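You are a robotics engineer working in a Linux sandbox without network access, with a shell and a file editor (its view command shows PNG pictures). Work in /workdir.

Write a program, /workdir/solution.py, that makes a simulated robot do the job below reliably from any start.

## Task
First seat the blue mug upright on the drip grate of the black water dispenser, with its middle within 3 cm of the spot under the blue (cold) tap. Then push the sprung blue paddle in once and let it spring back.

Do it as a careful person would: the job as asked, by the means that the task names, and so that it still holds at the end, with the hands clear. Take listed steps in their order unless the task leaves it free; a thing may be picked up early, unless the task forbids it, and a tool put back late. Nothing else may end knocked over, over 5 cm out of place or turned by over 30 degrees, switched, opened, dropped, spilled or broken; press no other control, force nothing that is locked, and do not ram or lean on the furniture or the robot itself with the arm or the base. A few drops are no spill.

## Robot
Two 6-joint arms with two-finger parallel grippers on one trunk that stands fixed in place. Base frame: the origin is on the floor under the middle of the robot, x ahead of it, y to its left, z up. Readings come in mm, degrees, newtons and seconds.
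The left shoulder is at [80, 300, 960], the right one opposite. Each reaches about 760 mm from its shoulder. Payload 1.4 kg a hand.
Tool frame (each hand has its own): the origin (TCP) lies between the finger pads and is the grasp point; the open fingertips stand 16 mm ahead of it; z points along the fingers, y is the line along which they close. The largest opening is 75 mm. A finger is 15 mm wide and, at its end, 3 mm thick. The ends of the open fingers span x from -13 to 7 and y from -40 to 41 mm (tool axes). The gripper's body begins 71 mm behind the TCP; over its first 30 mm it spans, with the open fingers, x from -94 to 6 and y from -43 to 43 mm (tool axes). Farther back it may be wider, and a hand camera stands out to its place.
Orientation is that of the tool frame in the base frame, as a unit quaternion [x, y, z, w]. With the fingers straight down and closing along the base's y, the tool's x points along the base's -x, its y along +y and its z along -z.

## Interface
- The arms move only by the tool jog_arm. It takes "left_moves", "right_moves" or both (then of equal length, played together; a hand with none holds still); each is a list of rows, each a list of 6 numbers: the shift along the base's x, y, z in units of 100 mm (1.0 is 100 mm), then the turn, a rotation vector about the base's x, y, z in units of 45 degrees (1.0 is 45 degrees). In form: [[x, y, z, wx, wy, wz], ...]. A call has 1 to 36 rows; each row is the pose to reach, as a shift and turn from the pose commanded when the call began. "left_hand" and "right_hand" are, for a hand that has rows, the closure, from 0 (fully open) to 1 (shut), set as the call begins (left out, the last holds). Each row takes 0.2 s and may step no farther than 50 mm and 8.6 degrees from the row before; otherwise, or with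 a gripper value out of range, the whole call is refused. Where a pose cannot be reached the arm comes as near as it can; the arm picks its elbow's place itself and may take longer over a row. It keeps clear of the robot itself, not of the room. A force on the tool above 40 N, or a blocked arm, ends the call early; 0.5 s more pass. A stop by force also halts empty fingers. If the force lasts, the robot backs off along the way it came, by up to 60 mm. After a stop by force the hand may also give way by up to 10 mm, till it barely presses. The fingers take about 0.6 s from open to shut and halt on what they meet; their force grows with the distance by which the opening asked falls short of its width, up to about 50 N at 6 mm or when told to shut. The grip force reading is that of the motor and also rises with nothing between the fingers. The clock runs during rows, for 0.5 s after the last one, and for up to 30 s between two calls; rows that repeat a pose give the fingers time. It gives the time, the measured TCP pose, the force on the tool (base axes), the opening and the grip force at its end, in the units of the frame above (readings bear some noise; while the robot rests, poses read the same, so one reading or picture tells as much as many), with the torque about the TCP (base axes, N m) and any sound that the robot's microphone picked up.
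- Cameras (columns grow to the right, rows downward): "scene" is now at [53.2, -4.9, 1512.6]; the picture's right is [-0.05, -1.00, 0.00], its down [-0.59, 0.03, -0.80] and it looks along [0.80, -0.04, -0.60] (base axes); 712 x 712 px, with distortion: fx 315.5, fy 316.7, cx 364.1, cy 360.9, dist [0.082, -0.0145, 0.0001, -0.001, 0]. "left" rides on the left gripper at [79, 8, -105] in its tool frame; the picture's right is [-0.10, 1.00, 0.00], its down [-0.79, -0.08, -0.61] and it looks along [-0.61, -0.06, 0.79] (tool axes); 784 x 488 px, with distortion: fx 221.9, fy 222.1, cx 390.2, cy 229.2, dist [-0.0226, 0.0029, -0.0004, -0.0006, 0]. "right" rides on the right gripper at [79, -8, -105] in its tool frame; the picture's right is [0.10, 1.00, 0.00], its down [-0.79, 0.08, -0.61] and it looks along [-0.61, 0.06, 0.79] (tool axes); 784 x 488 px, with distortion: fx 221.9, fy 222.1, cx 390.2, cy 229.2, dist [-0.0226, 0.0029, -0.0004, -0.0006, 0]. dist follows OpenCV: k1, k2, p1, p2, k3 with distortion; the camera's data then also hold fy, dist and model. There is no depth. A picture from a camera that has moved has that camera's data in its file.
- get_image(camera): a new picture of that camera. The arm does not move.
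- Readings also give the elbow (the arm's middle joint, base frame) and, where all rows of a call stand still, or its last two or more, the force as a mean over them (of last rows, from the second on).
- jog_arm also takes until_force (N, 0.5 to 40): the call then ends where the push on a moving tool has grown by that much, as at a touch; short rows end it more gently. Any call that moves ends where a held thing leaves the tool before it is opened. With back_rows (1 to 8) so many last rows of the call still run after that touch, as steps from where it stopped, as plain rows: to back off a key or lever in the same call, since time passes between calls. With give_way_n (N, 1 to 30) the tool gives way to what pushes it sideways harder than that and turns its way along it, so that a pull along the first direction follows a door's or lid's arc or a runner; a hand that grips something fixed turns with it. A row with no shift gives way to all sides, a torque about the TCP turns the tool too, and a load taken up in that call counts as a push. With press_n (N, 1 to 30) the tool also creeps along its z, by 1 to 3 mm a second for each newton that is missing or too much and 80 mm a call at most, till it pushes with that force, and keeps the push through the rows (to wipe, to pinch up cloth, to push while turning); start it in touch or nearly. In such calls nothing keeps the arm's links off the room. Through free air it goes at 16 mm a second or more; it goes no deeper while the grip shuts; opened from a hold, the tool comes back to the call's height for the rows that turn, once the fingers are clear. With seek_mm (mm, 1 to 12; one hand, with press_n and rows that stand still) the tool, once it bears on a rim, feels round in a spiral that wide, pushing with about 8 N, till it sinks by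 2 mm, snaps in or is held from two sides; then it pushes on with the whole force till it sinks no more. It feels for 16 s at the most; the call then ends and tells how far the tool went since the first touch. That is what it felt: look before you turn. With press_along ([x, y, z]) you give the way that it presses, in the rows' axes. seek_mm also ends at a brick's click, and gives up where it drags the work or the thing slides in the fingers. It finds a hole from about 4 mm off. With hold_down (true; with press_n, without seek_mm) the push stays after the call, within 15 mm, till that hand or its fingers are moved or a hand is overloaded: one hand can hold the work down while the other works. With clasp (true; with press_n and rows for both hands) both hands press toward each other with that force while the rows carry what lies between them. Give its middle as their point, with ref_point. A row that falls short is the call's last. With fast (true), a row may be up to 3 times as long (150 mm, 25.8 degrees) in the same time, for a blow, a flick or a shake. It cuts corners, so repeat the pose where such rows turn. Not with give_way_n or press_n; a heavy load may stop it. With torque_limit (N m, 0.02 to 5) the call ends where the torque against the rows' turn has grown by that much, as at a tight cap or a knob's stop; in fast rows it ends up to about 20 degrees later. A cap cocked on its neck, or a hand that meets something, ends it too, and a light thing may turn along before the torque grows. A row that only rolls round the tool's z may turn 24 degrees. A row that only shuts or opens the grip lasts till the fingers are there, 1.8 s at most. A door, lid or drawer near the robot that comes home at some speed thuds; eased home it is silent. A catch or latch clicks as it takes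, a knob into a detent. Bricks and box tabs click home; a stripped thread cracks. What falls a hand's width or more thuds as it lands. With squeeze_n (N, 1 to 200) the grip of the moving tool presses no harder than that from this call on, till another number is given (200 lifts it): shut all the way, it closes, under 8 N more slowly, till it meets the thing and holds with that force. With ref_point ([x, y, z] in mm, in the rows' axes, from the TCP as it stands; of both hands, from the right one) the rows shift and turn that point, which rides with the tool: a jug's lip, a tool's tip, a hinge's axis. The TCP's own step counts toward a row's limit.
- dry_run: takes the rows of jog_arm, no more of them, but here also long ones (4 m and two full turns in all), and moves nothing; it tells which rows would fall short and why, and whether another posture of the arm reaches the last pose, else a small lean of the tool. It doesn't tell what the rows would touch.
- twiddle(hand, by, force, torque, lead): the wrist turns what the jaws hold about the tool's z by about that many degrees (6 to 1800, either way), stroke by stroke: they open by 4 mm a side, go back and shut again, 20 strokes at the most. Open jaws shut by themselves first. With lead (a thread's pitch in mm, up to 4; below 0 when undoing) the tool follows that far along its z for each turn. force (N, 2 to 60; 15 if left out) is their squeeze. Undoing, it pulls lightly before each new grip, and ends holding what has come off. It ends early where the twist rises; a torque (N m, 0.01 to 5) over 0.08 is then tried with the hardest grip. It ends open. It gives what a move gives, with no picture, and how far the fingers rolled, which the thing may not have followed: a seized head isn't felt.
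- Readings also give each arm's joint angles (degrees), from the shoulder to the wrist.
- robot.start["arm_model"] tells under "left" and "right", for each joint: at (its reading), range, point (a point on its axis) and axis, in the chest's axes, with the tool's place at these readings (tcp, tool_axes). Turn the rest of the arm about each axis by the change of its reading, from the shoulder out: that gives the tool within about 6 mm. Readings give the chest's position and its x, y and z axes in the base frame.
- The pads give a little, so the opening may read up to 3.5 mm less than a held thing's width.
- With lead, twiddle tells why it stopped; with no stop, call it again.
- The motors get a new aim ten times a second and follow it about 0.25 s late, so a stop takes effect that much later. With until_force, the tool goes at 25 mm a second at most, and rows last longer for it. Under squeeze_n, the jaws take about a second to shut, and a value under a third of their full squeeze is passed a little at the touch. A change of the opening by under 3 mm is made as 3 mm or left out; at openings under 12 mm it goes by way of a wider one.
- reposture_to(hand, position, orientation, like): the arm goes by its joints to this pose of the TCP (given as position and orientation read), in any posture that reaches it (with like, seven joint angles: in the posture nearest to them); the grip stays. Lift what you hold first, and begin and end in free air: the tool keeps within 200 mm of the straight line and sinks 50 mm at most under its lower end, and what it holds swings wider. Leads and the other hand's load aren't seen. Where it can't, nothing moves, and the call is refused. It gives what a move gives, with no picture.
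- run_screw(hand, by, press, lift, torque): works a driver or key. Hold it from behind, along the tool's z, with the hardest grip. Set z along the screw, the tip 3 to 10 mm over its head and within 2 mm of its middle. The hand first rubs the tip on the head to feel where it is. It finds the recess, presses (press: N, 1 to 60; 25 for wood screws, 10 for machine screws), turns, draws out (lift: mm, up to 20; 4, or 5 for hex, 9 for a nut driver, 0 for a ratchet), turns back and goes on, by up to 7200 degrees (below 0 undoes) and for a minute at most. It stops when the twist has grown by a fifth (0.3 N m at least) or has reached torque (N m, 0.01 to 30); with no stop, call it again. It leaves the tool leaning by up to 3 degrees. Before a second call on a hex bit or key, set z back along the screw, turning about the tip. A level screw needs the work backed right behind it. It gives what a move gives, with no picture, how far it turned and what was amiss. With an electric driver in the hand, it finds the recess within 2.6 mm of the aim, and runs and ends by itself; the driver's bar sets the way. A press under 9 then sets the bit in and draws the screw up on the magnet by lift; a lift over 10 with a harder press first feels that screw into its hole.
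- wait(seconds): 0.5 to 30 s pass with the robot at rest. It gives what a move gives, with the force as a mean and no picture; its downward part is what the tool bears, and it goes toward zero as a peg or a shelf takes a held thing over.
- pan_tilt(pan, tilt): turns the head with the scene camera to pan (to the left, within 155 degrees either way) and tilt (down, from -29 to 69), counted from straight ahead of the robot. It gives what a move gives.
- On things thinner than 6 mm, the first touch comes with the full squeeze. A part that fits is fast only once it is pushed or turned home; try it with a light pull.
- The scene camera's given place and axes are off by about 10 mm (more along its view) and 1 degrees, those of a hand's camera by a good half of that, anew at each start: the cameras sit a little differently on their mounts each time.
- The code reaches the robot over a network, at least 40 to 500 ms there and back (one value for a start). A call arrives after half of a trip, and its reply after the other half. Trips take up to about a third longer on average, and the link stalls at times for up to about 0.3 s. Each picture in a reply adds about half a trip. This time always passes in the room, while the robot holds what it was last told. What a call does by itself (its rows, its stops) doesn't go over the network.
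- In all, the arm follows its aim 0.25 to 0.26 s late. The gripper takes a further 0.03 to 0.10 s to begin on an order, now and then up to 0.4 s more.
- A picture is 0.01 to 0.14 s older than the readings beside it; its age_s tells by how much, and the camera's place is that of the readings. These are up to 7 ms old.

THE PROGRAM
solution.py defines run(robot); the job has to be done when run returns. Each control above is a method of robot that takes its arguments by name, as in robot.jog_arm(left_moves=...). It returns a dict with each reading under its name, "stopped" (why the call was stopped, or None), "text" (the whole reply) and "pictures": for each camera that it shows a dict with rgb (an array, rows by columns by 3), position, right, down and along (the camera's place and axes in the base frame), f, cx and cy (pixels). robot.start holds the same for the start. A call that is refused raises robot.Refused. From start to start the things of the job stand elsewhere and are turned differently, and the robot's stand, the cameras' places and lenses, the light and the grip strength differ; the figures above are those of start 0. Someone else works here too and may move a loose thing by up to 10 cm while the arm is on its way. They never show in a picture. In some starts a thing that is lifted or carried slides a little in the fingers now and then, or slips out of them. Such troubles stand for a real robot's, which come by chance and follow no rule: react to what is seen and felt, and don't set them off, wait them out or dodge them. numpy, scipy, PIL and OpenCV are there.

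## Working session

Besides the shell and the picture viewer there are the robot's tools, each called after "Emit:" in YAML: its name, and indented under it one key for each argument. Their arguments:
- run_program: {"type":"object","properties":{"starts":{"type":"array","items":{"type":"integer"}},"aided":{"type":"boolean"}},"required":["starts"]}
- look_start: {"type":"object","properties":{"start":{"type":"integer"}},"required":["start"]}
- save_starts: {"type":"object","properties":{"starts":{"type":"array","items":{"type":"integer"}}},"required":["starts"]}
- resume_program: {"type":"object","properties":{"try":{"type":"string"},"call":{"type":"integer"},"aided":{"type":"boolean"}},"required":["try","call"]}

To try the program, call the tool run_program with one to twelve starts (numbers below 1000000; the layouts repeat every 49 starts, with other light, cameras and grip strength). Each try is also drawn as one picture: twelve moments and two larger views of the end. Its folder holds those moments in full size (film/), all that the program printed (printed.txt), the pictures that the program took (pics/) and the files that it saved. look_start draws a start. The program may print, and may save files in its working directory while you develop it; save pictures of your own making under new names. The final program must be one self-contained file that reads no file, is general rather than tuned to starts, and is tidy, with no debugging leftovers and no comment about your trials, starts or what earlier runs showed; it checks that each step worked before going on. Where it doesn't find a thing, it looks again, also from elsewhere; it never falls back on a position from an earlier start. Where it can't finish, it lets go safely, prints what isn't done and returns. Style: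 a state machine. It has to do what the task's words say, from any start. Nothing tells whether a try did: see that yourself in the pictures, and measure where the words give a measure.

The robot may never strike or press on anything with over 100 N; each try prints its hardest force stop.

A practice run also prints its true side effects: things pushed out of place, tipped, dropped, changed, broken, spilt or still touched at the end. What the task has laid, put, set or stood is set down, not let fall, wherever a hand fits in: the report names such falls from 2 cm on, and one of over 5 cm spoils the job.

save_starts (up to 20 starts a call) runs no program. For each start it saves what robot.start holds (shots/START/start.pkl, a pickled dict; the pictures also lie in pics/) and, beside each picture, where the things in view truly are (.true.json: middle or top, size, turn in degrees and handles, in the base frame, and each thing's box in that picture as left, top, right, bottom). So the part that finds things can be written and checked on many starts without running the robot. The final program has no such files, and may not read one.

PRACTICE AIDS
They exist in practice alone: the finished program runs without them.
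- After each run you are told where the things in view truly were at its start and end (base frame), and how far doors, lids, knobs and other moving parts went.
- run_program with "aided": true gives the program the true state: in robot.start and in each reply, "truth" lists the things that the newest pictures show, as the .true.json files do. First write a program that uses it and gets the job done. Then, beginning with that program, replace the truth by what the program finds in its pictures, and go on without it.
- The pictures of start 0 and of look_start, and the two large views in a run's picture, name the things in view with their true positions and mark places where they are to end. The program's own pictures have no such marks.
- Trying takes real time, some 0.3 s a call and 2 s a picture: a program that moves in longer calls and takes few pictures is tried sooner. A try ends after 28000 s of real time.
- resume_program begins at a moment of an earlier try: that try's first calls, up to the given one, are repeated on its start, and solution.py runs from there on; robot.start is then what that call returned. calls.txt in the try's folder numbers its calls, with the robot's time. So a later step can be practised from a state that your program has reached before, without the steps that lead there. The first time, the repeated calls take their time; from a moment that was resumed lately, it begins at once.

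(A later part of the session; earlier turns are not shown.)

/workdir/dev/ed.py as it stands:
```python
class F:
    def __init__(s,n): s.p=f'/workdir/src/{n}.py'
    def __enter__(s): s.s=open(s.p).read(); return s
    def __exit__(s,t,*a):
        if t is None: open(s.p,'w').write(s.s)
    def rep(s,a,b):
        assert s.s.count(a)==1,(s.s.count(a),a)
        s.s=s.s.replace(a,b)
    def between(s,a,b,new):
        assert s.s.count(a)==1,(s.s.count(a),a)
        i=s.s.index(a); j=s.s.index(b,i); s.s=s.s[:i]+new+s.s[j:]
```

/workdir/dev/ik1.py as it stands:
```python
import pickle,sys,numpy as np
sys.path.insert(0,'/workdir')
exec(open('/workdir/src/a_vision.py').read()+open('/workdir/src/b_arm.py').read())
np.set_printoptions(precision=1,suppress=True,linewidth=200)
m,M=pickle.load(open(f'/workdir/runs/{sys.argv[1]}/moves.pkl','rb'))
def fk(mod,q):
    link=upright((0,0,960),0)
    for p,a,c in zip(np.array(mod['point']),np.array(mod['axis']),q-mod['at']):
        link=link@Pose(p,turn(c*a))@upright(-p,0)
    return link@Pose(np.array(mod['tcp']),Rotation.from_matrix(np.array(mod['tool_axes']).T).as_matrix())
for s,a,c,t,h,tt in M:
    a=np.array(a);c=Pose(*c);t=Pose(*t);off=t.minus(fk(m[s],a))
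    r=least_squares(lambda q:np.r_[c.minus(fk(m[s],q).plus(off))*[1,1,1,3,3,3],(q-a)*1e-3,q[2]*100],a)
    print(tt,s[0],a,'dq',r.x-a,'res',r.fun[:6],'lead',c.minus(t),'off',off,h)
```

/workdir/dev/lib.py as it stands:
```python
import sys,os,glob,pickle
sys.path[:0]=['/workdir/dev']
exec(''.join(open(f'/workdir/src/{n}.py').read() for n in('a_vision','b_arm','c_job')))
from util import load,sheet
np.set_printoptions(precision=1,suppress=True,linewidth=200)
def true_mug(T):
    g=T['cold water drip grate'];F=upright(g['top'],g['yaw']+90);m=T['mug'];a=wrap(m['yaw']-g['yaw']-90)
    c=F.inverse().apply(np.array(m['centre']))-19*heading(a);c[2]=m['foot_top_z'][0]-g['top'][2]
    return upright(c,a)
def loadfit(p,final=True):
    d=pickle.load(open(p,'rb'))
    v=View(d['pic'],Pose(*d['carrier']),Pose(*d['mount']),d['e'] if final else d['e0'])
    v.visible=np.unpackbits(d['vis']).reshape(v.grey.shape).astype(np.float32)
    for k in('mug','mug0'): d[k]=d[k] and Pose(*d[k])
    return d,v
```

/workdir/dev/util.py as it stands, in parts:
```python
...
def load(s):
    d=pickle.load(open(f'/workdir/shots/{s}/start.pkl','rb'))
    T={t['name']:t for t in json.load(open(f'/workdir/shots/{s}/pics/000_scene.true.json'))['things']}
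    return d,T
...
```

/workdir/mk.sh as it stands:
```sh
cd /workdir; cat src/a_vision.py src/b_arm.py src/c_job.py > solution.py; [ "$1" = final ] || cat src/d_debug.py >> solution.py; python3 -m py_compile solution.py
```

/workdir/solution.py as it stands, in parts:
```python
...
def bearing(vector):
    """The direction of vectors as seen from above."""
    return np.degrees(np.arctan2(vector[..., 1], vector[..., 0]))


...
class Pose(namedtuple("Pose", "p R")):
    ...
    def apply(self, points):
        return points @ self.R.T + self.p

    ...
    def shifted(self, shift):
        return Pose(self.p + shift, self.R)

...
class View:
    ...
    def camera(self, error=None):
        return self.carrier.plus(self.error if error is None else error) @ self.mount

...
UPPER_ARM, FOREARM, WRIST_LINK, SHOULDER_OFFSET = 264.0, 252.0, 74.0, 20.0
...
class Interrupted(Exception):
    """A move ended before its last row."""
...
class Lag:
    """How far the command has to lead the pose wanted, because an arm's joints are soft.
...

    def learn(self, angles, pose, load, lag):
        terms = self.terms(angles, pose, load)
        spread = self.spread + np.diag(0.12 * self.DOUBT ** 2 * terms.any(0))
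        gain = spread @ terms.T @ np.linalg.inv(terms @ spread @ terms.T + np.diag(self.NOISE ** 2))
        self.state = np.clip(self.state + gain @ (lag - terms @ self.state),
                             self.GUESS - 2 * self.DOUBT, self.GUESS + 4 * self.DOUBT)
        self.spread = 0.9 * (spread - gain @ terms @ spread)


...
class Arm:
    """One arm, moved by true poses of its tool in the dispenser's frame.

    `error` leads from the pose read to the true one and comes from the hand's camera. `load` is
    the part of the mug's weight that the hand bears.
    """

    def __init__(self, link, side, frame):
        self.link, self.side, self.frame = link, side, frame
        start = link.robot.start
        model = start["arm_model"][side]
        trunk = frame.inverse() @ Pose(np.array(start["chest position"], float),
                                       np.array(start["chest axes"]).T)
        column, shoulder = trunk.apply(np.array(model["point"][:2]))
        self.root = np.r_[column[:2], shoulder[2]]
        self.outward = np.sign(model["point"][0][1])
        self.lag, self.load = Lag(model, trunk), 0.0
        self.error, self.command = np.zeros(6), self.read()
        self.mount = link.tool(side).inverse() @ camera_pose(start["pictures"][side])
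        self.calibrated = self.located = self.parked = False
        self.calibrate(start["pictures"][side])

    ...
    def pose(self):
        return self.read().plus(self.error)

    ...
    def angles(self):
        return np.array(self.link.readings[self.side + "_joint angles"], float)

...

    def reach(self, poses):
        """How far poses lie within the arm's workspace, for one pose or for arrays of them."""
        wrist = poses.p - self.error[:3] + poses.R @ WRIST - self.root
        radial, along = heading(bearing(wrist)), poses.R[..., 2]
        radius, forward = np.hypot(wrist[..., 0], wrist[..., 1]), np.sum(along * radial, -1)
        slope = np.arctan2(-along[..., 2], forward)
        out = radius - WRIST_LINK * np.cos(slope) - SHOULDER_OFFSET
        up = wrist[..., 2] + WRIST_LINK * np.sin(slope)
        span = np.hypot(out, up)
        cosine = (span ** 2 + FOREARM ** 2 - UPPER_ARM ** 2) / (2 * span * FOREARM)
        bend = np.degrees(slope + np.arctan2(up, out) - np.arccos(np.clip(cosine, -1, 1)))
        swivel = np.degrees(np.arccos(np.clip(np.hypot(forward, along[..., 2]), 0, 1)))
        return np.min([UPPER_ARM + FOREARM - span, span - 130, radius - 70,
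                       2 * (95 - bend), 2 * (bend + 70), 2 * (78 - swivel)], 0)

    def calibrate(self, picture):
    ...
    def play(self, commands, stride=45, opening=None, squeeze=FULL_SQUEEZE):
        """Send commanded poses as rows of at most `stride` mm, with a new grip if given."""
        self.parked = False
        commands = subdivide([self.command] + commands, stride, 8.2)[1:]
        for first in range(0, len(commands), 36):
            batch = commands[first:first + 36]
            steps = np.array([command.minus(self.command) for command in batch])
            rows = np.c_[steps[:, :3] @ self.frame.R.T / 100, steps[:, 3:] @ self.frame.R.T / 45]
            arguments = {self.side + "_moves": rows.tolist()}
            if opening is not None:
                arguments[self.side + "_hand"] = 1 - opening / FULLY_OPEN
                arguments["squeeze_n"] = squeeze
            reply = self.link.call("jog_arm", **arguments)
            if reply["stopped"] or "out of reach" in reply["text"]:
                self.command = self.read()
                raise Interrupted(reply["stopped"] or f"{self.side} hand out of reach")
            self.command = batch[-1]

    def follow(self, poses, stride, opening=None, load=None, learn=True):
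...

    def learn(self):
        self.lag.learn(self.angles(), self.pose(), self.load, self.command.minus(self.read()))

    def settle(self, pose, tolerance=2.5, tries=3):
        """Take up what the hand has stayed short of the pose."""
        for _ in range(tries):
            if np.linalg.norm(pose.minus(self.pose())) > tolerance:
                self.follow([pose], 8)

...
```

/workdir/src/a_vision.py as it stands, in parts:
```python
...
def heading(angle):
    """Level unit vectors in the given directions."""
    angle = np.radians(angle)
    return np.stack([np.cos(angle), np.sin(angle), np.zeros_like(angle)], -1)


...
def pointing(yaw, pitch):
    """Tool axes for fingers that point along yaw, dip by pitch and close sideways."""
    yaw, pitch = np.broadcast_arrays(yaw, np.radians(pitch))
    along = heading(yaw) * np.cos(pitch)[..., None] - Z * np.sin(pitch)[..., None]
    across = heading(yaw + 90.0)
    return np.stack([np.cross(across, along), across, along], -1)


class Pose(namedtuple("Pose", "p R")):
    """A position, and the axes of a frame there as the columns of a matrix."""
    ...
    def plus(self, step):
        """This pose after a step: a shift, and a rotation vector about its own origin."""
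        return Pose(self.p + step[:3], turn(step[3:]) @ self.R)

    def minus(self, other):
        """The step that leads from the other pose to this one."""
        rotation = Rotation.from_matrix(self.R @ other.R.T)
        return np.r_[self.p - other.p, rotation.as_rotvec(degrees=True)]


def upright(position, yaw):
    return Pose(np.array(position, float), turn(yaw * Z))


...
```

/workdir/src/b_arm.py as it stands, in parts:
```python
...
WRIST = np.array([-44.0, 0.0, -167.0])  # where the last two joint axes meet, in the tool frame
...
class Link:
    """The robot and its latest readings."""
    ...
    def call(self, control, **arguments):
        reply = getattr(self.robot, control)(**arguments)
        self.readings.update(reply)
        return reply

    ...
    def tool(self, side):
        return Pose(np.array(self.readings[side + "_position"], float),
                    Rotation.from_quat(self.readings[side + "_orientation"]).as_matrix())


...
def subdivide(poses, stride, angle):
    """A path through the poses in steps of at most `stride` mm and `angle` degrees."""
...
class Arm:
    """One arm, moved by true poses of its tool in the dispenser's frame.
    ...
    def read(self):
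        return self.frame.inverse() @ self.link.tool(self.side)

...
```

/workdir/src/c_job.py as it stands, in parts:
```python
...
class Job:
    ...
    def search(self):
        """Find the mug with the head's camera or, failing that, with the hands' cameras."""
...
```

Emit:
resume_program:
  try: "023_start150"
  call: 27

```text
start 150: the program ran to its end; ended at 63 s after 14 calls; force stops 0; side effects: staff mug is still touched; picture: runs/025_start150/film.png
truly, at the start (base frame, mm): mug middle [595.0, 60.0, 978.0], turned -89.0 degrees; cold water drip grate top [731.0, 14.0, 971.0], turned -89.0 degrees; cold water paddle middle [677.0, 13.0, 1194.0], turned to -0.0 degrees (shut 0.0, open 9.0); cup lid middle [707.0, 348.0, 942.0], turned 99.0 degrees; cup lid middle [707.0, 348.0, 950.0], turned 23.0 degrees; cup lid middle [707.0, 348.0, 959.0], turned 135.0 degrees; cup lid middle [707.0, 348.0, 968.0], turned 82.0 degrees; cup lid middle [707.0, 348.0, 977.0], turned 168.0 degrees; cup lid middle [707.0, 348.0, 986.0], turned -159.0 degrees; cup lid middle [707.0, 348.0, 995.0], turned -58.0 degrees; cup lid middle [707.0, 348.0, 1004.0], turned -158.0 degrees; cup lid middle [707.0, 348.0, 1013.0], turned -132.0 degrees; cup lid middle [707.0, 348.0, 1022.0], turned 129.0 degrees; cup lid middle [707.0, 348.0, 1031.0], turned -129.0 degrees; cup lid middle [707.0, 348.0, 1039.0], turned 100.0 degrees; cup lid middle [707.0, 348.0, 1048.0], turned 172.0 degrees
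truly, at the end (base frame, mm): mug middle [544.0, 23.0, 1031.0], turned -171.0 degrees; cold water drip grate top [731.0, 14.0, 971.0], turned -89.0 degrees; cold water paddle middle [677.0, 13.0, 1194.0], turned to -0.0 degrees (shut 0.0, open 9.0); hot water paddle middle [675.0, 117.0, 1194.0], turned to -0.0 degrees (shut 0.0, open 9.0); hot water safety key middle [671.0, 117.0, 1293.0], slid to -0.0 (shut 0.0, open 3.0); cup lid middle [707.0, 348.0, 1031.0], turned -129.0 degrees; cup lid middle [707.0, 348.0, 1039.0], turned 100.0 degrees; cup lid middle [707.0, 348.0, 1022.0], turned 129.0 degrees; cup lid middle [707.0, 348.0, 1048.0], turned 172.0 degrees; cup lid middle [707.0, 348.0, 1013.0], turned -132.0 degrees; cup lid middle [707.0, 348.0, 1057.0], turned 59.0 degrees; cup lid middle [707.0, 348.0, 1004.0], turned -158.0 degrees; cup lid middle [707.0, 348.0, 1066.0], turned -168.0 degrees; cup lid middle [707.0, 348.0, 995.0], turned -58.0 degrees; cup lid middle [707.0, 348.0, 1075.0], turned -171.0 degrees; cup drawer middle [729.0, 186.0, 765.0], slid to 0.0 (shut 0.0, open 360.0)
truly, parts that move: cold water paddle turns from 0 (shut) to 9 (open) degrees: -0 at the start, -0 to -0 on the way, -0 at the end; hot water paddle turns from 0 (shut) to 9 (open) degrees: -0 at the start, -0 to -0 on the way, -0 at the end; hot water safety key slides from 0 (shut) to 3 (open) mm: -0 at the start, -0 to -0 on the way, -0 at the end; cup drawer slides from 0 (shut) to 360 (open) mm: 0 at the start, 0 to 0 on the way, 0 at the end
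lead at Q [ 6.1  6.2 32.6  4.3 -4.8 -0.9]
repeat [ 1.   0.2 -2.9 -0.1  0.2 -0.2]
before 44.9 [-3.5  2.5 -8.1 -2.6  2.8  1.9] [53.3, 61.4, 0.0, 29.0, 32.1, 150.0, 28.9]
    46.2 ['right hand out of reach, approached as far as the arm can: row 2 (row 2: the arm is stretched; short by 22.0 mm and 0.0 degrees)'] None
measured [  2.9   4.9 -16.7  -3.1   3.2   1.8] [53.0, 68.2, 0.0, 17.3, 37.5, 149.8, 28.7]
base-measured [-1.1  0.4 27.7  3.7 -2.5 -1.8] base [ 1.8  5.3 11.   0.7  0.7 -0. ]
resync [-0.6 -1.6 -2.2 -0.1  0.6  0.1]
before 51.4 [ -1.6   0.5 -12.2  -2.9   3.6   1.9] [53.0, 62.2, 0.0, 27.8, 33.5, 149.5, 29.2]
    52.7 ['right hand out of reach, approached as far as the arm can: row 3 (row 3: the arm is stretched; short by 4.0 mm and 0.0 degrees)'] None
measured [  1.3   4.3 -14.1  -2.9   3.3   1.8] [53.0, 66.9, 0.0, 19.1, 37.2, 149.7, 29.1]
base-measured [ 4.6 -4.9 23.4  3.8 -1.8 -1.9] base [ 5.9 -0.6  9.3  0.9  1.5 -0.1]
resync [-0.4  0.3  0.5  0.2  0.2  0.3]
before 58.0 [-3.6  2.6 -5.6 -2.2  2.8  2.1] [53.3, 60.7, 0.0, 29.9, 31.6, 149.7, 28.9]
    58.9 ['right hand out of reach, approached as far as the arm can: row 2 (row 2: the arm is stretched; short by 1.0 mm and 6.0 degrees)'] None
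measured [ -3.6   4.2 -13.1  -2.8   3.1   1. ] [53.5, 65.2, 0.0, 22.2, 36.5, 150.8, 30.2]
base-measured [ 3.8 -5.  22.1  3.8 -1.9 -2.3] base [ 0.2 -0.8  9.   1.   1.2 -1.3]
resync [-0.6  1.5  1.2 -0.1  0.1  0.1]
```

```bash
cd /workdir && for r in 022_start139 022_start130 023_start175; do python3 - <<EOF
import pickle,numpy as np
np.set_printoptions(precision=1,suppress=True,linewidth=200)
m,M=pickle.load(open('/workdir/runs/$r/moves.pkl','rb'))
for x in sorted(M,key=lambda x:x[1][3])[:3]: print('$r',x[5],x[0],np.array(x[1]),x[4])
EOF
done; python3 dev/ik1.py 023_start175 | awk '$1>30 && $1<48' | sed 's/res.*lead/lead/; s/off.*//' ; python3 dev/ik1.py 023_start175 | tail -2| sed 's/res.*lead/lead/; s/off.*//'; ls runs/023_start150 | grep -v "^fit\|^dbg"; head -c 600 runs/023_start150/calls.txt
cat src/a_vision.py src/b_arm.py > solution.py && cat >> solution.py <<'EOF'
np.set_printoptions(precision=1,suppress=True,linewidth=200)
def run(robot):
    L=Link(robot);S={'c':Pose(np.zeros(3),np.eye(3))}
    def go(*steps,base=None,**k):
        base=base or S['c'];ps=[Pose(np.zeros(3),np.eye(3)).plus(np.array(s,float)) for s in steps]
        ps=subdivide([base]+ps,45,8)[1:]
        r=L.call('jog_arm',right_moves=[list(p.minus(base)/np.repeat((100,45),3)) for p in ps],**k);S['c']=ps[-1]
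        x=[l for l in r['text'].split('\n') if not l.startswith(('t:','left_','right_','chest','head','stops so')) and 'allow a turn' not in l]
        print('   ',r['t'],x,r['stopped'],L.tool('right').minus(P0),r['right_joint angles'])
        return L.tool('right')
    P0=L.tool('right');print(P0.p)
    for k in (0,5,10,15,20,25,30,40,50,60,80): print(k,robot.dry_run(right_moves=[[k*.006,k*.008,0,0,0,0]])['text'][:130])
    go((0,)*6,(0,)*6,(0,)*6,right_hand=0.52,squeeze_n=200)
    Q=[(-60,0,0,0,0,0),(-150,-200,60,0,0,0),(-200,-450,100,0,20,0)]
    R0=go(*Q);print('base-P0 (less lead)',R0.minus(P0.plus(np.array(Q[-1],float))))
EOF
```

```text
022_start139 59.4 right [18.7 53.2  0.  43.   8.5 90.   0.4] True
022_start139 62.5 right [18.9 52.9  0.  47.4  4.2 90.3 -0.2] True
022_start139 64.6 right [18.9 52.9  0.  47.4  4.1 90.3 -0.1] True
022_start130 74.3 left [21.6 65.2  0.  16.9 25.1 88.6  5.7] True
022_start130 49.5 left [ 51.9  57.9   0.   27.5  49.9 140.8  43.4] False
022_start130 63.8 left [ 47.2  57.3   0.   37.7  25.3 141.7  30.4] True
023_start175 39.3 right [ 59.5  45.6   0.   29.4  88.3 150.4  69.6] False
023_start175 34.6 right [ 48.1  49.8   0.   34.8  69.7 141.9  57.5] False
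023_start175 33.0 right [ 48.1  50.1   0.   35.1  69.6 141.8  57.5] False
31.2 r [ 42.8  53.4   0.   43.4  53.8 139.3  50.1] dq [-0.3 -1.  -0.  -0.1 -0.2 -0.  -0.2] lead [ 2.1 -2.1 10.3  0.7 -0.8 -0.2] 
33.0 r [ 48.1  50.1   0.   35.1  69.6 141.8  57.5] dq [ 0.2 -0.3 -0.  -0.7  0.4  0.5  0.2] lead [-0.9  0.5  6.9  0.3 -0.8 -0.1] 
34.6 r [ 48.1  49.8   0.   34.8  69.7 141.9  57.5] dq [ 0.2  0.6 -0.  -1.6  1.2  0.2  0.5] lead [-1.   1.1  2.4  0.1 -0.2 -0.2] 
38.3 r [ 54.5  46.9   0.   35.2  80.  143.7  63.4] dq [ 0.4 -0.5  0.  -2.2  1.7  1.   1. ] lead [-2.4 -0.5 15.2  1.  -1.7 -0.4] 
39.3 r [ 59.5  45.6   0.   29.4  88.3 150.4  69.6] dq [ 0.3  1.7 -0.  -2.6  2.   1.1  0.7] lead [-0.2  0.7 -0.8 -0.9 -0.6 -0.3] 
43.3 r [ 23.4  15.8   0.  114.3 -21.4  93.1  -0.1] dq [-0.5  0.2  0.   0.7 -0.9 -0.5 -0.2] lead [ 0.5 -3.  -3.7  0.  -0.   0. ] 
46.0 r [ 24.5  28.    0.  103.2 -21.6  95.5   2.4] dq [-0.2  0.3  0.  -0.5  0.3 -0.1  0.2] lead [ 2.2 -1.3 -0.3  0.2  0.2 -0.2] 
98.8 r [ 34.1  24.2   0.   90.9 -31.  124.4  -3.7] dq [ 0.2 -0.9  0.   0.4 -0.6  0.5 -0.3] lead [-3.4 -1.5  8.6  0.4 -1.  -0.3] 
102.9 r [-26.4 -23.3   0.  115.4  40.7  94.    1. ] dq [-0.5  0.   0.  -0.4  0.  -0.3 -0.5] lead [-0.1 -2.5  2.7 -0.3 -0.3  0. ] 
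calls.txt
film
film.png
log.txt
moves.pkl
pics
printed.txt
solution.py
1 0.1 s get_image
2 4.2 s jog_arm
3 7.7 s jog_arm
4 7.7 s get_image
5 12.2 s jog_arm
6 12.3 s get_image
7 14.8 s jog_arm
8 14.9 s get_image
9 17.6 s jog_arm
10 17.7 s get_image
11 24.6 s jog_arm
12 26.4 s jog_arm
13 27.9 s jog_arm
14 28.0 s get_image
15 29.3 s jog_arm
16 29.3 s get_image
17 31.6 s jog_arm
18 31.7 s get_image
19 33.1 s jog_arm
20 33.1 s get_image
21 35.2 s jog_arm
22 37.0 s jog_arm
23 37.8 s jog_arm
24 37.9 s get_image
25 38.9 s jog_arm
26 39.7 s jog_arm
27 39.8 s get_image
28 41.0 s jog_arm
29 41.1 s get_image
30 42.3 s jog_arm
31 43.5 s jog_arm
32 44.2 s jog_arm
33 46.0 s jog
```

Emit:
resume_program:
  try: "023_start150"
  call: 32

```text
start 150: the program ran to its end; ended at 50 s after 13 calls; force stops 0; side effects: none; picture: runs/026_start150/film.png
truly, at the start (base frame, mm): mug middle [595.0, 60.0, 978.0], turned -89.0 degrees; cold water drip grate top [731.0, 14.0, 971.0], turned -89.0 degrees; cold water paddle middle [677.0, 13.0, 1194.0], turned to -0.0 degrees (shut 0.0, open 9.0); cup lid middle [707.0, 348.0, 942.0], turned 99.0 degrees; cup lid middle [707.0, 348.0, 950.0], turned 23.0 degrees; cup lid middle [707.0, 348.0, 959.0], turned 135.0 degrees; cup lid middle [707.0, 348.0, 968.0], turned 82.0 degrees; cup lid middle [707.0, 348.0, 977.0], turned 168.0 degrees; cup lid middle [707.0, 348.0, 986.0], turned -159.0 degrees; cup lid middle [707.0, 348.0, 995.0], turned -58.0 degrees; cup lid middle [707.0, 348.0, 1004.0], turned -158.0 degrees; cup lid middle [707.0, 348.0, 1013.0], turned -132.0 degrees; cup lid middle [707.0, 348.0, 1022.0], turned 129.0 degrees; cup lid middle [707.0, 348.0, 1031.0], turned -129.0 degrees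; cup lid middle [707.0, 348.0, 1039.0], turned 100.0 degrees; cup lid middle [707.0, 348.0, 1048.0], turned 172.0 degrees
truly, at the end (base frame, mm): mug middle [571.0, 117.0, 978.0], turned 170.0 degrees; cold water drip grate top [731.0, 14.0, 971.0], turned -89.0 degrees; cold water paddle middle [677.0, 13.0, 1194.0], turned to -0.0 degrees (shut 0.0, open 9.0); cup lid middle [707.0, 348.0, 1084.0], turned -24.0 degrees; cup lid middle [707.0, 348.0, 1075.0], turned -171.0 degrees; cup lid middle [707.0, 348.0, 1066.0], turned -168.0 degrees; cup lid middle [707.0, 348.0, 1057.0], turned 59.0 degrees; cup lid middle [707.0, 348.0, 1048.0], turned 172.0 degrees; cup lid middle [707.0, 348.0, 1039.0], turned 100.0 degrees; cup lid middle [707.0, 348.0, 1031.0], turned -129.0 degrees; cup lid middle [707.0, 348.0, 1022.0], turned 129.0 degrees; cup lid middle [707.0, 348.0, 1013.0], turned -132.0 degrees; cup lid middle [707.0, 348.0, 1004.0], turned -158.0 degrees; cup lid middle [707.0, 348.0, 995.0], turned -58.0 degrees; cup lid middle [707.0, 348.0, 986.0], turned -159.0 degrees; cup lid middle [707.0, 348.0, 977.0], turned 168.0 degrees
truly, parts that move: cold water paddle turns from 0 (shut) to 9 (open) degrees: -0 at the start, -0 to -0 on the way, -0 at the end; hot water paddle turns from 0 (shut) to 9 (open) degrees: -0 at the start, -0 to -0 on the way, -0 at the end
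[538.9 116.6 982.1]
0 every row is in reach
5 every row is in reach
10 right hand would fall short: row 1 (row 1: the arm is stretched; short by 4.0 mm and 0.0 degrees; no clear posture reaches the las
15 right hand would fall short: row 1 (row 1: the arm is stretched; short by 9.0 mm and 0.0 degrees; no clear posture reaches the las
20 right hand would fall short: row 1 (row 1: the arm is stretched; short by 14.0 mm and 0.0 degrees; no clear posture reaches the la
25 right hand would fall short: row 1 (row 1: the arm is stretched; short by 19.0 mm and 0.0 degrees; no clear posture reaches the la
30 right hand would fall short: row 1 (row 1: the arm is stretched; short by 24.0 mm and 0.0 degrees; no clear posture reaches the la
40 right hand would fall short: row 1 (row 1: the arm is stretched; short by 34.0 mm and 0.0 degrees; no clear posture reaches the la
50 right hand would fall short: row 1 (row 1: the arm is stretched; short by 44.0 mm and 0.0 degrees; no clear posture reaches the la
60 right hand would fall short: row 1 (row 1: the arm is stretched; short by 54.0 mm and 0.0 degrees; no clear posture reaches the la
80 right hand would fall short: row 1 (row 1: the arm is stretched; short by 74.0 mm and 0.0 degrees; no clear posture reaches the la
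    46.6 ['right hand out of reach, approached as far as the arm can: row 1 (row 1: the arm is stretched; short by 0.0 mm and 3.0 degrees)'] None [-0.9  1.2 -0.9 -0.1  0.   0.1] [53.1, 63.2, 0.0, 31.0, 34.1, 149.6, 31.6]
    50.0 [] None [-196.5 -451.1  113.3    0.1   19.8   -0.4] [-0.4, -29.9, 0.0, 113.1, 45.3, 101.7, 1.4]
base-P0 (less lead) [ 3.5 -1.1 13.3  0.  -0.2 -0.4]
```

```bash
cd /workdir && cat src/a_vision.py src/b_arm.py > solution.py && cat >> solution.py <<'EOF'
np.set_printoptions(precision=1,suppress=True,linewidth=200)
def run(robot):
    import pickle
    L=Link(robot);A=Arm(L,'right',upright((0,0,0),0));P0=A.read();out=[]
    for z,pitch,sw in product((980,1080,1160),(-10,5,17,30,40),(0,20,35,45,55,62,70,-45,-62)):
        R=pointing(10.0-sw,float(pitch))
        at=lambda r:Pose(np.r_[A.root[:2],z]+r*heading(10.0)-(R@WRIST)*(1,1,0),R)
        rows=[list(at(r).minus(P0)/np.repeat((100,45),3)) for r in (400,660)]
        t=robot.dry_run(right_moves=rows)
        out.append((z,pitch,sw,t['text']))
    print({k:v for k,v in t.items() if k!='pictures'})
    rows=[list(at(r).minus(P0)/np.repeat((100,45),3)) for r in (400,600,620,500,640)]
    print(robot.dry_run(right_moves=rows)['text'])
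    pickle.dump((A.root,out),open('map.pkl','wb'))
EOF
```

```text
(no output)
```

Emit:
resume_program:
  try: "023_start150"
  call: 1

```text
start 150: the program crashed; ended at 0 s after 0 calls; force stops 0; side effects: none; picture: runs/027_start150/film.png
truly, at the start (base frame, mm): mug middle [595.0, 60.0, 978.0], turned -89.0 degrees; cold water drip grate top [731.0, 14.0, 971.0], turned -89.0 degrees; cold water paddle middle [677.0, 13.0, 1194.0], turned to -0.0 degrees (shut 0.0, open 9.0); cup lid middle [707.0, 348.0, 942.0], turned 99.0 degrees; cup lid middle [707.0, 348.0, 950.0], turned 23.0 degrees; cup lid middle [707.0, 348.0, 959.0], turned 135.0 degrees; cup lid middle [707.0, 348.0, 968.0], turned 82.0 degrees; cup lid middle [707.0, 348.0, 977.0], turned 168.0 degrees; cup lid middle [707.0, 348.0, 986.0], turned -159.0 degrees; cup lid middle [707.0, 348.0, 995.0], turned -58.0 degrees; cup lid middle [707.0, 348.0, 1004.0], turned -158.0 degrees; cup lid middle [707.0, 348.0, 1013.0], turned -132.0 degrees; cup lid middle [707.0, 348.0, 1022.0], turned 129.0 degrees; cup lid middle [707.0, 348.0, 1031.0], turned -129.0 degrees; cup lid middle [707.0, 348.0, 1039.0], turned 100.0 degrees; cup lid middle [707.0, 348.0, 1048.0], turned 172.0 degrees
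truly, at the end (base frame, mm): mug middle [595.0, 60.0, 978.0], turned -89.0 degrees; cold water drip grate top [731.0, 14.0, 971.0], turned -89.0 degrees; cold water paddle middle [677.0, 13.0, 1194.0], turned to -0.0 degrees (shut 0.0, open 9.0); cup lid middle [707.0, 348.0, 942.0], turned 99.0 degrees; cup lid middle [707.0, 348.0, 950.0], turned 23.0 degrees; cup lid middle [707.0, 348.0, 959.0], turned 135.0 degrees; cup lid middle [707.0, 348.0, 968.0], turned 82.0 degrees; cup lid middle [707.0, 348.0, 977.0], turned 168.0 degrees; cup lid middle [707.0, 348.0, 986.0], turned -159.0 degrees; cup lid middle [707.0, 348.0, 995.0], turned -58.0 degrees; cup lid middle [707.0, 348.0, 1004.0], turned -158.0 degrees; cup lid middle [707.0, 348.0, 1013.0], turned -132.0 degrees; cup lid middle [707.0, 348.0, 1022.0], turned 129.0 degrees; cup lid middle [707.0, 348.0, 1031.0], turned -129.0 degrees; cup lid middle [707.0, 348.0, 1039.0], turned 100.0 degrees; cup lid middle [707.0, 348.0, 1048.0], turned 172.0 degrees
truly, parts that move: cold water paddle turns from 0 (shut) to 9 (open) degrees: -0 at the start, -0 to -0 on the way, -0 at the end
Traceback (most recent call last):
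  File "solution.py", line 893, in run
    L=Link(robot);A=Arm(L,'right',upright((0,0,0),0));P0=A.read();out=[]
                    ~~~^^^^^^^^^^^^^^^^^^^^^^^^^^^^^^
  File "solution.py", line 655, in __init__
    self.mount = link.tool(side).inverse() @ camera_pose(start["pictures"][side])
                                                         ~~~~~~~~~~~~~~~~~^^^^^^
KeyError: 'right'
```

```bash
cd /workdir && cat > dev/map1.py <<'EOF'
import pickle,re,glob
exec(open('/workdir/src/a_vision.py').read()+open('/workdir/src/b_arm.py').read())
root,out=pickle.load(open(glob.glob('/workdir/runs/027*/map.pkl')[0],'rb'))
line=''
for z,pitch,sw,t in out:
    m=re.search(r'\(row (\d): (.*?); short by (\S+) mm and (\S+)',t)
    r=660-float(m[3]) if m[1]=='2' else 400
    R=pointing(10.0-sw,float(pitch));wz=z+(R@WRIST)[2]-root[2];al=R[:,2];fw=al@heading(10.0);sl=np.arctan2(-al[2],fw)
    o=r-74*np.cos(sl)-20;u=wz+74*np.sin(sl);span=np.hypot(o,u)
    cs=(span**2+252**2-264**2)/(2*span*252);bend=np.degrees(sl+np.arctan2(u,o)-np.arccos(np.clip(cs,-1,1)))
    line+=f' |{sw}: {516-span:4.0f} b{bend:3.0f} {m[2].split()[-1][:3]}{"" if m[1]=="2" else "!"}'
    if sw==-62: print(z,pitch,line);line=''
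EOF
python3 dev/map1.py
```

```text
Traceback (most recent call last):
  File "/workdir/dev/map1.py", line 3, in <module>
    root,out=pickle.load(open(glob.glob('/workdir/runs/027*/map.pkl')[0],'rb'))
                              ~~~~~~~~~~~~~~~~~~~~~~~~~~~~~~~~~~~~~~~^^^
IndexError: list index out of range
```

Emit:
run_program:
  starts: [150]
  aided: true

```text
start 150: the program ran to its end; ended at 8 s after 136 calls; force stops 0; side effects: none; picture: runs/028_start150/film.png
truly, at the start (base frame, mm): mug middle [595.0, 60.0, 978.0], turned -89.0 degrees; cold water drip grate top [731.0, 14.0, 971.0], turned -89.0 degrees; cold water paddle middle [677.0, 13.0, 1194.0], turned to -0.0 degrees (shut 0.0, open 9.0); cup lid middle [707.0, 348.0, 942.0], turned 99.0 degrees; cup lid middle [707.0, 348.0, 950.0], turned 23.0 degrees; cup lid middle [707.0, 348.0, 959.0], turned 135.0 degrees; cup lid middle [707.0, 348.0, 968.0], turned 82.0 degrees; cup lid middle [707.0, 348.0, 977.0], turned 168.0 degrees; cup lid middle [707.0, 348.0, 986.0], turned -159.0 degrees; cup lid middle [707.0, 348.0, 995.0], turned -58.0 degrees; cup lid middle [707.0, 348.0, 1004.0], turned -158.0 degrees; cup lid middle [707.0, 348.0, 1013.0], turned -132.0 degrees; cup lid middle [707.0, 348.0, 1022.0], turned 129.0 degrees; cup lid middle [707.0, 348.0, 1031.0], turned -129.0 degrees; cup lid middle [707.0, 348.0, 1039.0], turned 100.0 degrees; cup lid middle [707.0, 348.0, 1048.0], turned 172.0 degrees
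truly, at the end (base frame, mm): mug middle [595.0, 60.0, 978.0], turned -89.0 degrees; cold water drip grate top [731.0, 14.0, 971.0], turned -89.0 degrees; cold water paddle middle [677.0, 13.0, 1194.0], turned to -0.0 degrees (shut 0.0, open 9.0); cup lid middle [707.0, 348.0, 942.0], turned 99.0 degrees; cup lid middle [707.0, 348.0, 950.0], turned 23.0 degrees; cup lid middle [707.0, 348.0, 959.0], turned 135.0 degrees; cup lid middle [707.0, 348.0, 968.0], turned 82.0 degrees; cup lid middle [707.0, 348.0, 977.0], turned 168.0 degrees; cup lid middle [707.0, 348.0, 986.0], turned -159.0 degrees; cup lid middle [707.0, 348.0, 995.0], turned -58.0 degrees; cup lid middle [707.0, 348.0, 1004.0], turned -158.0 degrees; cup lid middle [707.0, 348.0, 1013.0], turned -132.0 degrees; cup lid middle [707.0, 348.0, 1022.0], turned 129.0 degrees; cup lid middle [707.0, 348.0, 1031.0], turned -129.0 degrees; cup lid middle [707.0, 348.0, 1039.0], turned 100.0 degrees; cup lid middle [707.0, 348.0, 1048.0], turned 172.0 degrees
truly, parts that move: cold water paddle turns from 0 (shut) to 9 (open) degrees: -0 at the start, -0 to -0 on the way, -0 at the end
last pose from here)', 'truth': [{'name': 'mug', 'centre': [595.0, 60.0, 978.0], 'size': [116.0, 78.0, 95.0], 'yaw': -89.0, 'tilt': 0, 'foot_top_z': [931.0, 1026.0], 'handles': [[596.0, 7.0, 986.0]]}, {'name': 'cold water drip grate', 'top': [731.0, 14.0, 971.0], 'size': [90.0, 100.0], 'yaw': -89.0}, {'name': 'cold water paddle', 'centre': [677.0, 13.0, 1194.0], 'handles': [[672.0, 13.0, 1156.0]], 'moves': 'turns', 'axis': [0.02, -1.0, 0.0], 'pivot': [679.0, 13.0, 1253.0], 'now': -0.0, 'shut_open': [0.0, 9.0]}, {'name': 'cup lid', 'centre': [707.0, 348.0, 942.0], 'size': [92.0, 92.0, 12.0], 'yaw': 99.0, 'tilt': 0, 'foot_top_z':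 [936.0, 948.0]}, {'name': 'cup lid', 'centre': [707.0, 348.0, 950.0], 'size': [92.0, 92.0, 12.0], 'yaw': 23.0, 'tilt': 0, 'foot_top_z': [944.0, 956.0]}, {'name': 'cup lid', 'centre': [707.0, 348.0, 959.0], 'size': [92.0, 92.0, 12.0], 'yaw': 135.0, 'tilt': 0, 'foot_top_z': [953.0, 965.0]}, {'name': 'cup lid', 'centre': [707.0, 348.0, 968.0], 'size': [92.0, 92.0, 12.0], 'yaw': 82.0, 'tilt': 0, 'foot_top_z': [962.0, 974.0]}, {'name': 'cup lid', 'centre': [707.0, 348.0, 977.0], 'size': [92.0, 92.0, 12.0], 'yaw': 168.0, 'tilt': 0, 'foot_top_z': [971.0, 983.0]}, {'name': 'cup lid', 'centre': [707.0, 348.0, 986.0], 'size': [92.0, 92.0, 12.0], 'yaw': -159.0, 'tilt': 0, 'foot_top_z': [980.0, 992.0]}, {'name': 'cup lid', 'centre': [707.0, 348.0, 995.0], 'size': [92.0, 92.0, 12.0], 'yaw': -58.0, 'tilt': 0, 'foot_top_z': [989.0, 1001.0]}, {'name': 'cup lid', 'centre': [707.0, 348.0, 1004.0], 'size': [92.0, 92.0, 12.0], 'yaw': -158.0, 'tilt': 0, 'foot_top_z': [998.0, 1010.0]}, {'name': 'cup lid', 'centre': [707.0, 348.0, 1013.0], 'size': [92.0, 92.0, 12.0], 'yaw': -132.0, 'tilt': 0, 'foot_top_z': [1007.0, 1019.0]}, {'name': 'cup lid', 'centre': [707.0, 348.0, 1022.0], 'size': [92.0, 92.0, 12.0], 'yaw': 129.0, 'tilt': 0, 'foot_top_z': [1016.0, 1028.0]}, {'name': 'cup lid', 'centre': [707.0, 348.0, 1031.0], 'size': [92.0, 92.0, 12.0], 'yaw': -129.0, 'tilt': 0, 'foot_top_z': [1025.0, 1037.0]}, {'name': 'cup lid', 'centre': [707.0, 348.0, 1039.0], 'size': [92.0, 92.0, 12.0], 'yaw': 100.0, 'tilt': 0, 'foot_top_z': [1033.0, 1045.0]}, {'name': 'cup lid', 'centre': [707.0, 348.0, 1048.0], 'size': [92.0, 92.0, 12.0], 'yaw': 172.0, 'tilt': 0, 'foot_top_z': [1042.0, 1054.0]}]}
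right hand would fall short: row 1, 2, 3, 4, 5 (row 1: joint 4 at its end (1 is at the shoulder); short by 33.0 mm and 8.0 degrees; no clear posture reaches the last pose from here)
```

```bash
cd /workdir && sed -i 's/027/028/' dev/map1.py && python3 dev/map1.py
```

```text
980 -10  |0:    3 b-14 str |20:    3 b-15 str |35:    3 b-16 str |45:    3 b-18 str |55:    3 b-22 str |62:    3 b-26 pos |70:    3 b-33 pos |-45:    3 b-18 str |-62:    4 b-27 pos
980 5  |0:    3 b  9 str |20:    3 b  9 str |35:    3 b  9 str |45:    3 b 11 str |55:    3 b 12 str |62:    3 b 14 str |70:    2 b 19 str |-45:    3 b 11 str |-62:    2 b 15 str
980 17  |0:   -1 b 32 str |20:   -1 b 33 str |35:    1 b 33 str |45:    0 b 37 str |55:    1 b 40 str |62:    2 b 45 str |70:   -0 b 60 str |-45:    2 b 34 str |-62:    3 b 44 str
980 30  |0:    0 b 49 str |20:   -0 b 52 str |35:   -0 b 56 str |45:    1 b 58 str |55:    0 b 66 str |62:   -1 b 74 str |70:   -2 b 83 pos |-45:   -1 b 61 str |-62:    1 b 71 str
980 40  |0:   -0 b 64 str |20:    0 b 64 str |35:   -1 b 70 str |45:   -0 b 75 str |55:   -0 b 81 pos |62:    0 b 85 pos |70:    0 b 94 pos |-45:   -0 b 75 str |-62:    0 b 85 pos
1080 -10  |0:    4 b -4 str |20:    4 b -5 str |35:    3 b -5 str |45:    3 b -8 str |55:    3 b-11 str |62:    3 b-14 str |70:    3 b-22 str |-45:    3 b -8 str |-62:    3 b-14 str
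1080 5  |0:    2 b 21 str |20:    3 b 20 str |35:    3 b 21 str |45:    3 b 22 str |55:    4 b 23 str |62:    3 b 26 str |70:    3 b 31 str |-45:    4 b 21 str |-62:    4 b 25 str
1080 17  |0:    0 b 42 str |20:    1 b 41 str |35:   -0 b 48 str |45:   -1 b 51 str |55:    0 b 56 str |62:   -0 b 62 str |70:   -1 b 72 str |-45:    1 b 49 str |-62:    2 b 57 str
1080 30  |0:   -1 b 63 str |20:   -1 b 64 str |35:   -1 b 69 str |45:   -1 b 73 str |55:   -1 b 80 pos |62:   -1 b 86 pos |70:   -1 b 96 pos |-45:   -1 b 73 str |-62:   -1 b 86 pos
1080 40  |0:   -1 b 77 pos |20:   -1 b 79 pos |35:   -1 b 83 pos |45:   -1 b 88 pos |55:   -2 b 94 pos |62:   -1 b100 sho |70:   -0 b108 sho |-45:   -1 b 88 pos |-62:   -1 b100 sho
1160 -10  |0:    4 b  6 str |20:    4 b  5 str |35:    4 b  3 str |45:    4 b  2 str |55:    3 b -2 str |62:    3 b -6 str |70:    3 b-13 str |-45:    4 b  2 str |-62:    3 b -6 str
1160 5  |0:    1 b 32 str |20:    1 b 32 str |35:    1 b 33 str |45:    1 b 35 str |55:    3 b 34 str |62:    2 b 37 str |70:    1 b 43 str |-45:    2 b 33 str |-62:    4 b 36 str
1160 17  |0:   -1 b 54 str |20:   -1 b 55 str |35:   -0 b 58 str |45:   -0 b 62 str |55:   -0 b 67 str |62:   -0 b 73 str |70:   -1 b 83 pos |-45:   -1 b 62 str |-62:   -0 b 73 str
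1160 30  |0:   -1 b 74 str |20:   -2 b 76 str |35:   -2 b 80 pos |45:   -2 b 85 pos |55:   -2 b 91 pos |62:   -1 b 98 pos |70:   -1 b108 sho |-45:   -2 b 85 pos |-62:   -1 b 98 pos
1160 40  |0:   -2 b 89 pos |20:   -2 b 91 pos |35:   -2 b 95 pos |45:   -2 b100 sho |55:   -9 b106 sho! |62:  -16 b110 sho! |70:  -24 b117 sho! |-45:   -2 b100 pos |-62:  -16 b110 sho!
```

```bash
cd /workdir/dev && cat > /tmp/e2.py <<'EOF'
from ed import F
with F('b_arm') as f:
    f.rep('''    def learn(self, angles, pose, load, lag):
        terms = self.terms(angles, pose, load)
''','''    def learn(self, terms, lag):
''')
    f.rep('''    `error` leads from the pose read to the true one and comes from the hand's camera. `load` is
    the part of the mug's weight that the hand bears.
''','''    `error` leads from the pose read to the true one and comes from the hand's camera. `load` is
    the part of the mug's weight that the hand bears. `adrift` tells, from 0 to 1, how unsure the
    commanded pose is since a move ended early.
''')
    f.rep('''        self.lag, self.load = Lag(model, trunk), 0.0
''','''        self.lag, self.load, self.adrift = Lag(model, trunk), 0.0, 0.0
''')
    f.rep('''    def reach(self, poses):
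        """How far poses lie within the arm's workspace, for one pose or for arrays of them."""
        wrist = poses.p - self.error[:3] + poses.R @ WRIST - self.root
''','''    def slack(self, poses):
        """For poses as read: how far the arm is from straight, and how far within all limits."""
        wrist = poses.p + poses.R @ WRIST - self.root
''')
    f.rep('''        return np.min([UPPER_ARM + FOREARM - span, span - 130, radius - 70,
                       2 * (95 - bend), 2 * (bend + 70), 2 * (78 - swivel)], 0)
''','''        spare = UPPER_ARM + FOREARM - span
        return spare, np.min([spare, spare - (swivel - 20) / 5, span - 130, radius - 70,
                              2 * (95 - bend), 2 * (bend + 70), 2 * (78 - swivel)], 0)

    def reach(self, poses):
        """How far true poses lie within the workspace, for one pose or for arrays of them."""
        return self.slack(poses.plus(-self.error))[1]

    def drawn_in(self, command):
        """A commanded pose, moved toward the shoulder if it would pull the arm straight."""
        inward = heading(bearing(self.root - command.apply(WRIST)))
        return command.shifted(max(0, 1 - self.slack(command)[0]) * inward)
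''')
    f.rep('''            batch = commands[first:first + 36]
''','''            batch = [self.drawn_in(command) for command in commands[first:first + 36]]
''')
    f.rep('''                self.command = self.read()
                raise Interrupted(reply["stopped"] or f"{self.side} hand out of reach")
            self.command = batch[-1]
''','''                self.adrift = 1.0
                self.learn()
                raise Interrupted(reply["stopped"] or f"the {self.side} hand fell short")
            self.command = batch[-1]
        if np.linalg.norm(commands[-1].p - self.command.p) > 12:
            raise Interrupted(f"too far for the {self.side} hand")
''')
    f.rep('''    def learn(self):
        self.lag.learn(self.angles(), self.pose(), self.load, self.command.minus(self.read()))
''','''    def learn(self):
        """From where the hand came to rest, learn the lag and, if adrift, the commanded pose."""
        terms = self.lag.terms(self.angles(), self.pose(), self.load)
        likely = self.read().plus(terms @ self.lag.state)
        self.command = self.command.plus(self.adrift * likely.minus(self.command))
        self.adrift *= 0.75
        self.lag.learn(terms, self.command.minus(self.read()))
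''')
EOF
PYTHONPATH=. python3 /tmp/e2.py; cd ..; sh mk.sh; cat dev/t7.py; cat >> solution.py <<'EOF'
# test: old optimistic reach, no clamp
_sl=Arm.slack
def _reach(s,p):
    q=Pose(p.p-s.error[:3],p.R);a,b=_sl(s,q);return np.minimum(a,b+8)
Arm.reach=_reach
Arm.drawn_in=lambda s,c:c
EOF
```

```text
# offline planning: simulate decide with ideal sweeps
import sys; sys.path[:0]=['/workdir/dev']
from lib import *
import time
from multiprocessing import Pool
FR=pickle.load(open('/workdir/dev/frames.pkl','rb'))
class R:
    def __init__(s,st): s.start=st
Arm.calibrate=lambda s,p:None
def mkjob(s):
    st,tr=load(s)
    fp,fR,mp,mR=FR[s]
    j=Job(R(st)); j.frame=Pose(fp,fR); j.arms=[Arm(j.link,x,j.frame) for x in('left','right')]; j.arm=j.arms[1]
    j.take=lambda a:setattr(j,'arm',a)
    j.seats={a:plan_seat(a) for a in j.arms}
    return j,Pose(mp,mR)
def sim(j,m):
    j.mug=m; j.arm=j.arms[1]; out=[]
    for k in range(6):
        try: n=j.decide().__name__
        except GiveUp as e: out.append('GIVEUP'); break
        if n=='grasp':
            out.append(f"grasp {j.arm.side[0]} m{pinch_merit(j.arm,j.mug):.0f} {j.mug.p[:2].round()} a{wrap(bearing(j.mug.R[:,0])-180):.0f}"+('' if j.arm in (j.seaters() if callable(j.seaters) else j.seaters) else ' HANDOVER')); break
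        sw=j.sweep; path,j.mug=sweep_path(sw,j.mug)
        out.append(f"sw {sw.arm.side[0]} {sw.angle:.0f} {sw[2:]} e{merit(sw.arm,path,0).min():.0f}")
    return out
def one(s):
    j,m=mkjob(s); t=time.time()
    o=sim(j,m)
    return f"{s} {m.p[:2].round()} a{bearing(m.R[:,0]):.0f} seats {[round(plan_seat(a)[0]) for a in j.arms]} "+' | '.join(o)+f' {time.time()-t:.1f}s'
if __name__=='__main__':
    with Pool() as p:
        for l in p.map(one,[int(x) for x in sys.argv[1:]] or range(49)): print(l.replace('array','').replace('np.float64',''))
```

Emit:
run_program:
  starts: [150]
  aided: true

```text
start 150: the program ran to its end; ended at 80 s after 65 calls; force stops 0; side effects: none; picture: runs/029_start150/film.png
truly, at the start (base frame, mm): mug middle [595.0, 60.0, 978.0], turned -89.0 degrees; cold water drip grate top [731.0, 14.0, 971.0], turned -89.0 degrees; cold water paddle middle [677.0, 13.0, 1194.0], turned to -0.0 degrees (shut 0.0, open 9.0); cup lid middle [707.0, 348.0, 942.0], turned 99.0 degrees; cup lid middle [707.0, 348.0, 950.0], turned 23.0 degrees; cup lid middle [707.0, 348.0, 959.0], turned 135.0 degrees; cup lid middle [707.0, 348.0, 968.0], turned 82.0 degrees; cup lid middle [707.0, 348.0, 977.0], turned 168.0 degrees; cup lid middle [707.0, 348.0, 986.0], turned -159.0 degrees; cup lid middle [707.0, 348.0, 995.0], turned -58.0 degrees; cup lid middle [707.0, 348.0, 1004.0], turned -158.0 degrees; cup lid middle [707.0, 348.0, 1013.0], turned -132.0 degrees; cup lid middle [707.0, 348.0, 1022.0], turned 129.0 degrees; cup lid middle [707.0, 348.0, 1031.0], turned -129.0 degrees; cup lid middle [707.0, 348.0, 1039.0], turned 100.0 degrees; cup lid middle [707.0, 348.0, 1048.0], turned 172.0 degrees
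truly, at the end (base frame, mm): mug middle [720.0, 11.0, 1018.0], turned -164.0 degrees; cold water drip grate top [731.0, 14.0, 971.0], turned -89.0 degrees; cold water paddle middle [677.0, 13.0, 1194.0], turned to -0.0 degrees (shut 0.0, open 9.0); stirrer pot middle [730.0, -575.0, 998.0], turned -109.0 degrees; cup lid middle [707.0, 348.0, 1084.0], turned -24.0 degrees; cup lid middle [707.0, 348.0, 1075.0], turned -171.0 degrees; cup lid middle [707.0, 348.0, 1066.0], turned -168.0 degrees; cup lid middle [707.0, 348.0, 1057.0], turned 59.0 degrees; cup lid middle [707.0, 348.0, 1048.0], turned 172.0 degrees; cup lid middle [707.0, 348.0, 1039.0], turned 100.0 degrees; cup lid middle [707.0, 348.0, 1031.0], turned -129.0 degrees; cup lid middle [707.0, 348.0, 1022.0], turned 129.0 degrees; cup lid middle [707.0, 348.0, 1013.0], turned -132.0 degrees; cup lid middle [707.0, 348.0, 1004.0], turned -158.0 degrees; cup lid middle [707.0, 348.0, 995.0], turned -58.0 degrees; cup lid middle [707.0, 348.0, 986.0], turned -159.0 degrees
truly, parts that move: cold water paddle turns from 0 (shut) to 9 (open) degrees: -0 at the start, -0 to 9 on the way, -0 at the end; coffee drawer slides from 0 (shut) to 360 (open) mm: 0 at the start, 0 to 0 on the way, 0 at the end; hot water paddle turns from 0 (shut) to 9 (open) degrees: -0 at the start, -0 to -0 on the way, -0 at the end; hot water safety key slides from 0 (shut) to 3 (open) mm: -0 at the start, -0 to -0 on the way, -0 at the end; carafe regular key slides from 0 (shut) to 3 (open) mm: -0 at the start, -0 to -0 on the way, -0 at the end; large regular key slides from 0 (shut) to 3 (open) mm: -0 at the start, -0 to -0 on the way, -0 at the end; cup drawer slides from 0 (shut) to 360 (open) mm: 0 at the start, 0 to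 0 on the way, 0 at the end; small regular key slides from 0 (shut) to 3 (open) mm: -0 at the start, -0 to -0 on the way, -0 at the end
Move interrupted (the right hand fell short).
Move interrupted (the right hand fell short).
Done: the mug stands under the cold tap, and the paddle was pushed once.
```

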